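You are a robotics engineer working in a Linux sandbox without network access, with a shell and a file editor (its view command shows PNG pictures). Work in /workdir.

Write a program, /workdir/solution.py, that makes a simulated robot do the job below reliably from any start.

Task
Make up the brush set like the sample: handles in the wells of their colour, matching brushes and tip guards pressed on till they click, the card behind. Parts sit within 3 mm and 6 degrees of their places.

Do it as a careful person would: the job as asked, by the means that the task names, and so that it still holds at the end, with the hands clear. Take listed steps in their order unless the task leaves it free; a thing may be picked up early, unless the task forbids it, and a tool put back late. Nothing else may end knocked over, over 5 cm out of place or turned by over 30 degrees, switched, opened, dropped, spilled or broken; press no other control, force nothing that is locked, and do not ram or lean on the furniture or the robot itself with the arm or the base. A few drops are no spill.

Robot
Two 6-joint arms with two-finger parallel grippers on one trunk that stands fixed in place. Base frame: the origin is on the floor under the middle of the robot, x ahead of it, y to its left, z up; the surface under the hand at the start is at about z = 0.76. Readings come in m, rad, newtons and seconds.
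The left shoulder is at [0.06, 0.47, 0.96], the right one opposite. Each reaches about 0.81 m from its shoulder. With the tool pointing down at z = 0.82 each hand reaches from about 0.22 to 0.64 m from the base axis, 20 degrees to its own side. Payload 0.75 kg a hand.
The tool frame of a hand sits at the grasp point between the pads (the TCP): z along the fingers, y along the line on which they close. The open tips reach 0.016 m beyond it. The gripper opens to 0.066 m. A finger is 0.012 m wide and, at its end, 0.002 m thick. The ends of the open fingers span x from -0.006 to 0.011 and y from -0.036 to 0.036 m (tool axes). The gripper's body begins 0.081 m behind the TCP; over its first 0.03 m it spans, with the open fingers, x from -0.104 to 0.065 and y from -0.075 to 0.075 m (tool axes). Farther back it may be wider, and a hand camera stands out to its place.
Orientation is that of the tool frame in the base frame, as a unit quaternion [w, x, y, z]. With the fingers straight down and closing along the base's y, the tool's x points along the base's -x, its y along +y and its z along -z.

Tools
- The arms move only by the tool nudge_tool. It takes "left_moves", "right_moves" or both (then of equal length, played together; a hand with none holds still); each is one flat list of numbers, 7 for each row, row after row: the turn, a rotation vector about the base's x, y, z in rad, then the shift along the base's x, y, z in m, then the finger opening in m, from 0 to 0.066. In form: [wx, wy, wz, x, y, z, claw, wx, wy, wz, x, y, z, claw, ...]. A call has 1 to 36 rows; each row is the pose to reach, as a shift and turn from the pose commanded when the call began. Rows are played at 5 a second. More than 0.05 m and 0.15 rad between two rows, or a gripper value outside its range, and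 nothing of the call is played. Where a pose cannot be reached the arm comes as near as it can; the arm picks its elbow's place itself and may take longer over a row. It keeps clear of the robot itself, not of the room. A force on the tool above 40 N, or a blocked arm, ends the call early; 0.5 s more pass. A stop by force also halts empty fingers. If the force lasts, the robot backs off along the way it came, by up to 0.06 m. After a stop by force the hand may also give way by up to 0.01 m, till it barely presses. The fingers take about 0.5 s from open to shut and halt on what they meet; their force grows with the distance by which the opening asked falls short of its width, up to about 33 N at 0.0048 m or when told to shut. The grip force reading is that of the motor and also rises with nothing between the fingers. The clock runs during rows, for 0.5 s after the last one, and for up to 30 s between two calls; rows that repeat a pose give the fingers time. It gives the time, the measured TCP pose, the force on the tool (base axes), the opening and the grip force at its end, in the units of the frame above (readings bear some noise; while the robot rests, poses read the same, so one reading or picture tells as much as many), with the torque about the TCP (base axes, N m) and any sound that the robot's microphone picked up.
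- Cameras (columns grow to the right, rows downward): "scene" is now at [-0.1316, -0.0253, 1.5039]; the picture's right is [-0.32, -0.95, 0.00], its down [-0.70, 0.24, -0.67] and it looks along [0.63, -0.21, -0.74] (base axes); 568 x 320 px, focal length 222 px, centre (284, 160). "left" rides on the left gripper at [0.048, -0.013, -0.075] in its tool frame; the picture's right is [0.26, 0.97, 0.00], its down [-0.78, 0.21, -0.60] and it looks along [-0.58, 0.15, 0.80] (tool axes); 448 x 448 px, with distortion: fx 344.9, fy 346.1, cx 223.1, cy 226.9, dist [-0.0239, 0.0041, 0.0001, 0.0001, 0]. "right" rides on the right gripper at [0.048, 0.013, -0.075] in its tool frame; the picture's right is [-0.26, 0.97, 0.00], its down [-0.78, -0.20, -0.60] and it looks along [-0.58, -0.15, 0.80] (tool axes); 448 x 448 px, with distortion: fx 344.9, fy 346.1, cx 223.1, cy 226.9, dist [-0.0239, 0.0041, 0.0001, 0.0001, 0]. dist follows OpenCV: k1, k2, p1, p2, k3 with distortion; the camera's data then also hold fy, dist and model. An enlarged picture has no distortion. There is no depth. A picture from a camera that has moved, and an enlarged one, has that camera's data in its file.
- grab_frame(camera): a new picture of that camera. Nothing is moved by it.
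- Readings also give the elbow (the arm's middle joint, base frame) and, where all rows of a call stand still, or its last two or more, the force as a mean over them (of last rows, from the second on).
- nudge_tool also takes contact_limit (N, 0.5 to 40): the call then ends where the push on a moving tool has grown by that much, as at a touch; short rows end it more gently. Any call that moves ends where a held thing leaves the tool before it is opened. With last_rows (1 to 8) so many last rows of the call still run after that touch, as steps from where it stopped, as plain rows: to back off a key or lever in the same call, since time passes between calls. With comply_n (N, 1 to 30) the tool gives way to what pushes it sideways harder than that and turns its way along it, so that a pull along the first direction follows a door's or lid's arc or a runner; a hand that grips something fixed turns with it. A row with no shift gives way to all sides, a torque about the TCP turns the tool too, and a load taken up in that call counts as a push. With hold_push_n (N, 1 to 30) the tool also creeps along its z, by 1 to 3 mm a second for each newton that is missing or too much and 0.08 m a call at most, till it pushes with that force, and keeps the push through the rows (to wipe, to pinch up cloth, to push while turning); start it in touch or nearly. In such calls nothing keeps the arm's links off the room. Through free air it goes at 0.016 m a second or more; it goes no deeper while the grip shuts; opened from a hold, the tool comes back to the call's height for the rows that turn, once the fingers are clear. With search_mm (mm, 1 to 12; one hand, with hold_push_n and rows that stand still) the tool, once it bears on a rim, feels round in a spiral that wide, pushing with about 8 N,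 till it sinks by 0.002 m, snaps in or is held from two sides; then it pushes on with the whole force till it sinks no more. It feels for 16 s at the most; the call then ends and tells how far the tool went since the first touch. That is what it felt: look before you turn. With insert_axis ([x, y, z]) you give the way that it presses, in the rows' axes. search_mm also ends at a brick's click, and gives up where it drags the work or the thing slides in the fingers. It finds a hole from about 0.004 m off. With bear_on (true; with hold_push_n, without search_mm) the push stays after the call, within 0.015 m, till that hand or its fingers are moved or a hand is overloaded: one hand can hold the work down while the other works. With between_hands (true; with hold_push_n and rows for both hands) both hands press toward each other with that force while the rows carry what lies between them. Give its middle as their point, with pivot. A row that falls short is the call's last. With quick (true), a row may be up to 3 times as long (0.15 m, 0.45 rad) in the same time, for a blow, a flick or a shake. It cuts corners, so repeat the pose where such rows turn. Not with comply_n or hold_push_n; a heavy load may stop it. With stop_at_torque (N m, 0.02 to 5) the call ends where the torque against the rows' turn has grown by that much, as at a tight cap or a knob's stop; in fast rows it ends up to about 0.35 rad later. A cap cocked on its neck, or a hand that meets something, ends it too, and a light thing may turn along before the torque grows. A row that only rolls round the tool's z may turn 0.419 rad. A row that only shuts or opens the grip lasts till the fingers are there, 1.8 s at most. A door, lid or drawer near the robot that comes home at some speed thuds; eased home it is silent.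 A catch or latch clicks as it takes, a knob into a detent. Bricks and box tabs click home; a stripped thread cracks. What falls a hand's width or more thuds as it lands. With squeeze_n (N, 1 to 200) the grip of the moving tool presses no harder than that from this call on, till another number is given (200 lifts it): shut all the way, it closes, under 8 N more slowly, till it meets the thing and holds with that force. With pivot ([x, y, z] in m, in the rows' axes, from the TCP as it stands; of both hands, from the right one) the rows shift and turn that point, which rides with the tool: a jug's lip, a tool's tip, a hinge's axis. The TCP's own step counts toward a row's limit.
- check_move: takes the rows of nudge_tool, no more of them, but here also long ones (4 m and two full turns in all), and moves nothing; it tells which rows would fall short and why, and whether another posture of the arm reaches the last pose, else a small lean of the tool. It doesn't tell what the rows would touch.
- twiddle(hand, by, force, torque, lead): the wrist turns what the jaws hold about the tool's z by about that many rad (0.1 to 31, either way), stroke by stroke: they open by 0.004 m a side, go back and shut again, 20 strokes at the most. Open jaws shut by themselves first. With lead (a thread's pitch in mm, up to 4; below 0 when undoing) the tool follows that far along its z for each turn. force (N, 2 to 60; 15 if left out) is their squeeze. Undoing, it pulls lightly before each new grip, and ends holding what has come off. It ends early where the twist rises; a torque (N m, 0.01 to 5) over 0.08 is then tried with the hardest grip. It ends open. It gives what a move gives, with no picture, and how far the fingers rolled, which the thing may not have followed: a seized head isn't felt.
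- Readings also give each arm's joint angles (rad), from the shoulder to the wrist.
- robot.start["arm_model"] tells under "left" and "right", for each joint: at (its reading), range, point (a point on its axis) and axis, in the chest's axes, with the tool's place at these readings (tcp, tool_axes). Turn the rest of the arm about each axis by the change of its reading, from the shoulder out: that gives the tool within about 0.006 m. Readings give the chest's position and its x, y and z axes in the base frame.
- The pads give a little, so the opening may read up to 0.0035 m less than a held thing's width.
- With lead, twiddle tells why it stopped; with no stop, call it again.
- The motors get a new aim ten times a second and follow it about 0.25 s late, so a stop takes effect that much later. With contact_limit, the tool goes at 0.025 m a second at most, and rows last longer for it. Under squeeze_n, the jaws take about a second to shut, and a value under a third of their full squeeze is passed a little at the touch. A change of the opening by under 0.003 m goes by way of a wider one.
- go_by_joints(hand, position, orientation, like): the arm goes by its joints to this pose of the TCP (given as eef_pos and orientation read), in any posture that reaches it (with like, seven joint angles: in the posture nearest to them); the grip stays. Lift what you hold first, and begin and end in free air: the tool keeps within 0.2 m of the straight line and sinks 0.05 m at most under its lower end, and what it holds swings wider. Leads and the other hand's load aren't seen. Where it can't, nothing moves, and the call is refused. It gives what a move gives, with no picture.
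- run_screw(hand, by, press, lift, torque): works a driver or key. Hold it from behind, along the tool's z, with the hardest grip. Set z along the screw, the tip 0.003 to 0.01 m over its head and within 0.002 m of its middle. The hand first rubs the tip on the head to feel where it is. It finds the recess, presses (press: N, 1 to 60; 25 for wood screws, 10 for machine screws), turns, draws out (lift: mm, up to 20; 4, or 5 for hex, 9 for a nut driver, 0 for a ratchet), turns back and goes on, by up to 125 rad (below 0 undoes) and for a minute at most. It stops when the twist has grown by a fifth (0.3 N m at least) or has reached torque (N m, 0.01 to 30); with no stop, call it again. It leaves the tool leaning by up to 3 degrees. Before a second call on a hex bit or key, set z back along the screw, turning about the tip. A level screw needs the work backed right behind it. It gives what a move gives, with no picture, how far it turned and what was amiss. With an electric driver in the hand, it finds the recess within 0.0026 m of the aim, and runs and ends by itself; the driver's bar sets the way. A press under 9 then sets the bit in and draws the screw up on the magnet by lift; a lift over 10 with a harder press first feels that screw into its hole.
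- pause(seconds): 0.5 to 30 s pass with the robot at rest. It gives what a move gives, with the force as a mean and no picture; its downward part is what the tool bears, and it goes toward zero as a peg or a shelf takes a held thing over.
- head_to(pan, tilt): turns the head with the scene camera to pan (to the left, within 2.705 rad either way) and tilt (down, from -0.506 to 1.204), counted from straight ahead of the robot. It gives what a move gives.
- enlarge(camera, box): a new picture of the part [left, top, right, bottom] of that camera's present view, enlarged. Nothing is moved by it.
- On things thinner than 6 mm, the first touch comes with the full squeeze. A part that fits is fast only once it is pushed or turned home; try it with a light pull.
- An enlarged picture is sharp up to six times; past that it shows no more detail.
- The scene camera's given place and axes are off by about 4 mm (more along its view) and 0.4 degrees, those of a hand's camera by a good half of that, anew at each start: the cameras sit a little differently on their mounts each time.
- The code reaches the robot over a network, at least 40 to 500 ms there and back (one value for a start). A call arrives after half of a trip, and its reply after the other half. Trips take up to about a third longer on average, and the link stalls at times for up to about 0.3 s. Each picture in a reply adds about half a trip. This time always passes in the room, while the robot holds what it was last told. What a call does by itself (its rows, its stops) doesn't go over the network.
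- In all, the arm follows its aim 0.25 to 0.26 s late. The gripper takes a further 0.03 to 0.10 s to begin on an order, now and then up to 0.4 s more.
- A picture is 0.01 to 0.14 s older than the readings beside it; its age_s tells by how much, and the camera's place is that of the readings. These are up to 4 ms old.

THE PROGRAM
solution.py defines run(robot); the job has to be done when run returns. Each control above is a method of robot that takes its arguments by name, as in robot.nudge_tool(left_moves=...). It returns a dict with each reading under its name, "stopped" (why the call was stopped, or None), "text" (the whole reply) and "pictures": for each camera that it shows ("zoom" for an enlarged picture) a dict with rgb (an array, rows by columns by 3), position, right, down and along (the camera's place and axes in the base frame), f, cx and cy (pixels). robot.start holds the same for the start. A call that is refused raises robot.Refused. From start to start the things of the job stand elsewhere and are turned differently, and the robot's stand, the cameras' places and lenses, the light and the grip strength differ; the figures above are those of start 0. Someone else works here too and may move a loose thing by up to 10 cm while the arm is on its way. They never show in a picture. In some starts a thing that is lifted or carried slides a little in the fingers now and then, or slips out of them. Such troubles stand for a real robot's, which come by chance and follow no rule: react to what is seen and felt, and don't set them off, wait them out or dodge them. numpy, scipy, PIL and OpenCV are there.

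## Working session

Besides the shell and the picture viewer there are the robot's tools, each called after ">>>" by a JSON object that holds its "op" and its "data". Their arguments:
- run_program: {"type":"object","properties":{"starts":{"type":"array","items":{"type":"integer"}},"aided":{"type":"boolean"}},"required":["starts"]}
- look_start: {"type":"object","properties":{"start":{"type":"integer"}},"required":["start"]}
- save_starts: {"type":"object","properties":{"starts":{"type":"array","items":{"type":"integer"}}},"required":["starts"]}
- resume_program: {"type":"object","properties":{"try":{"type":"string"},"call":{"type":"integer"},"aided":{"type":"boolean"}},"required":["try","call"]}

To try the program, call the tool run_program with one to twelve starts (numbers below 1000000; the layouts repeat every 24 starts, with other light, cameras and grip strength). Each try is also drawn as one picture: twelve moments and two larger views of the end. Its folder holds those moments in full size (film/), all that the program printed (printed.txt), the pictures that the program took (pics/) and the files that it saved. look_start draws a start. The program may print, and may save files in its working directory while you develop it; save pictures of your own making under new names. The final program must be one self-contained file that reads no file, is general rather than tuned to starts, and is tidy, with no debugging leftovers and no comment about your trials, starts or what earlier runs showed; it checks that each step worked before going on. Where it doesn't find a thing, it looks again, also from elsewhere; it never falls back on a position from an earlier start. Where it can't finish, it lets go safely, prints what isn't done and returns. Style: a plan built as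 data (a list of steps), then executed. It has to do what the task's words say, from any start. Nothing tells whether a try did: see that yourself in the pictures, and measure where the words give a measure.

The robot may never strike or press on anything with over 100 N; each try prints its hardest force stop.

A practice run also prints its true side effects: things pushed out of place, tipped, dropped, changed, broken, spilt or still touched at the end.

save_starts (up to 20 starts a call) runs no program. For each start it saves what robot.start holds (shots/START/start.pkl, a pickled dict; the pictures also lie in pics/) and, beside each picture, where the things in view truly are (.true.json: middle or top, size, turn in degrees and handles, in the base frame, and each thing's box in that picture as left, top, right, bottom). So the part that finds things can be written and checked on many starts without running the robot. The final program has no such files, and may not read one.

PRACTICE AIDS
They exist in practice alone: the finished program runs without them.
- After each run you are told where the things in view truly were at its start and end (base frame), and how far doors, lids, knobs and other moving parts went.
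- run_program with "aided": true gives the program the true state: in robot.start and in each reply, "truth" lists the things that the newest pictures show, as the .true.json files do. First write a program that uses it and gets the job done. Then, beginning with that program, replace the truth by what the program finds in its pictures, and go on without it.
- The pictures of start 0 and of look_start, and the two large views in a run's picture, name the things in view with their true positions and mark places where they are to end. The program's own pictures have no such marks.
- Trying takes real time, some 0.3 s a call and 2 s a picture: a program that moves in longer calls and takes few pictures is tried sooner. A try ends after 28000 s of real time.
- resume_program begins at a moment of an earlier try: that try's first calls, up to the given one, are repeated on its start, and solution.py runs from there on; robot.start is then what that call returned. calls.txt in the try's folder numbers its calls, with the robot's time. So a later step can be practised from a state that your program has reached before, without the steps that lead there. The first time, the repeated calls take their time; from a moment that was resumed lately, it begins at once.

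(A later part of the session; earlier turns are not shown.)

View /workdir/v.png

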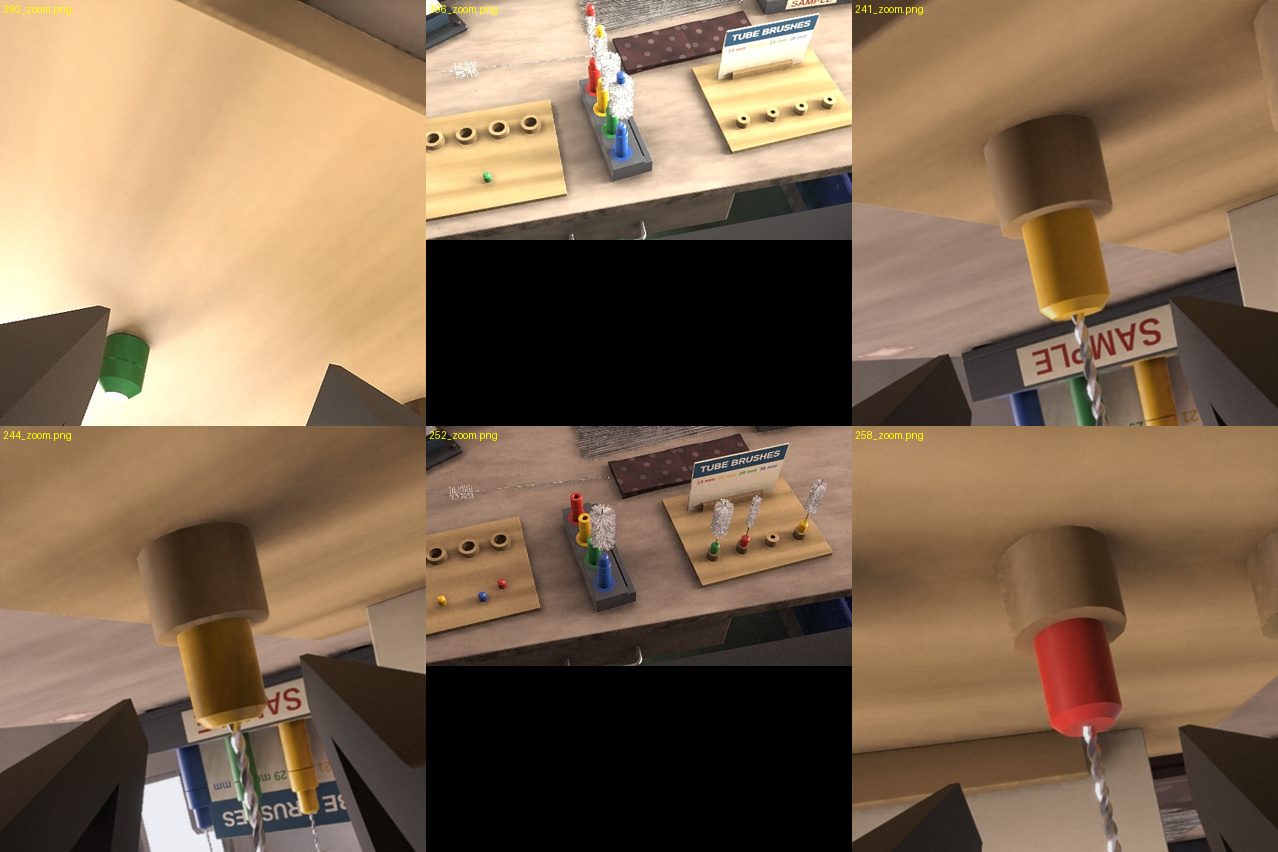

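```bash
cd /workdir && cmp solution.py dev/solution_033_clean.py && echo same && python3 -m py_compile solution.py && echo compiles && wc -l solution.py && grep -nE "open\(|truth|imwrite|np\.load|pickle" solution.py | head
```

```text
same
compiles
2446 solution.py
```

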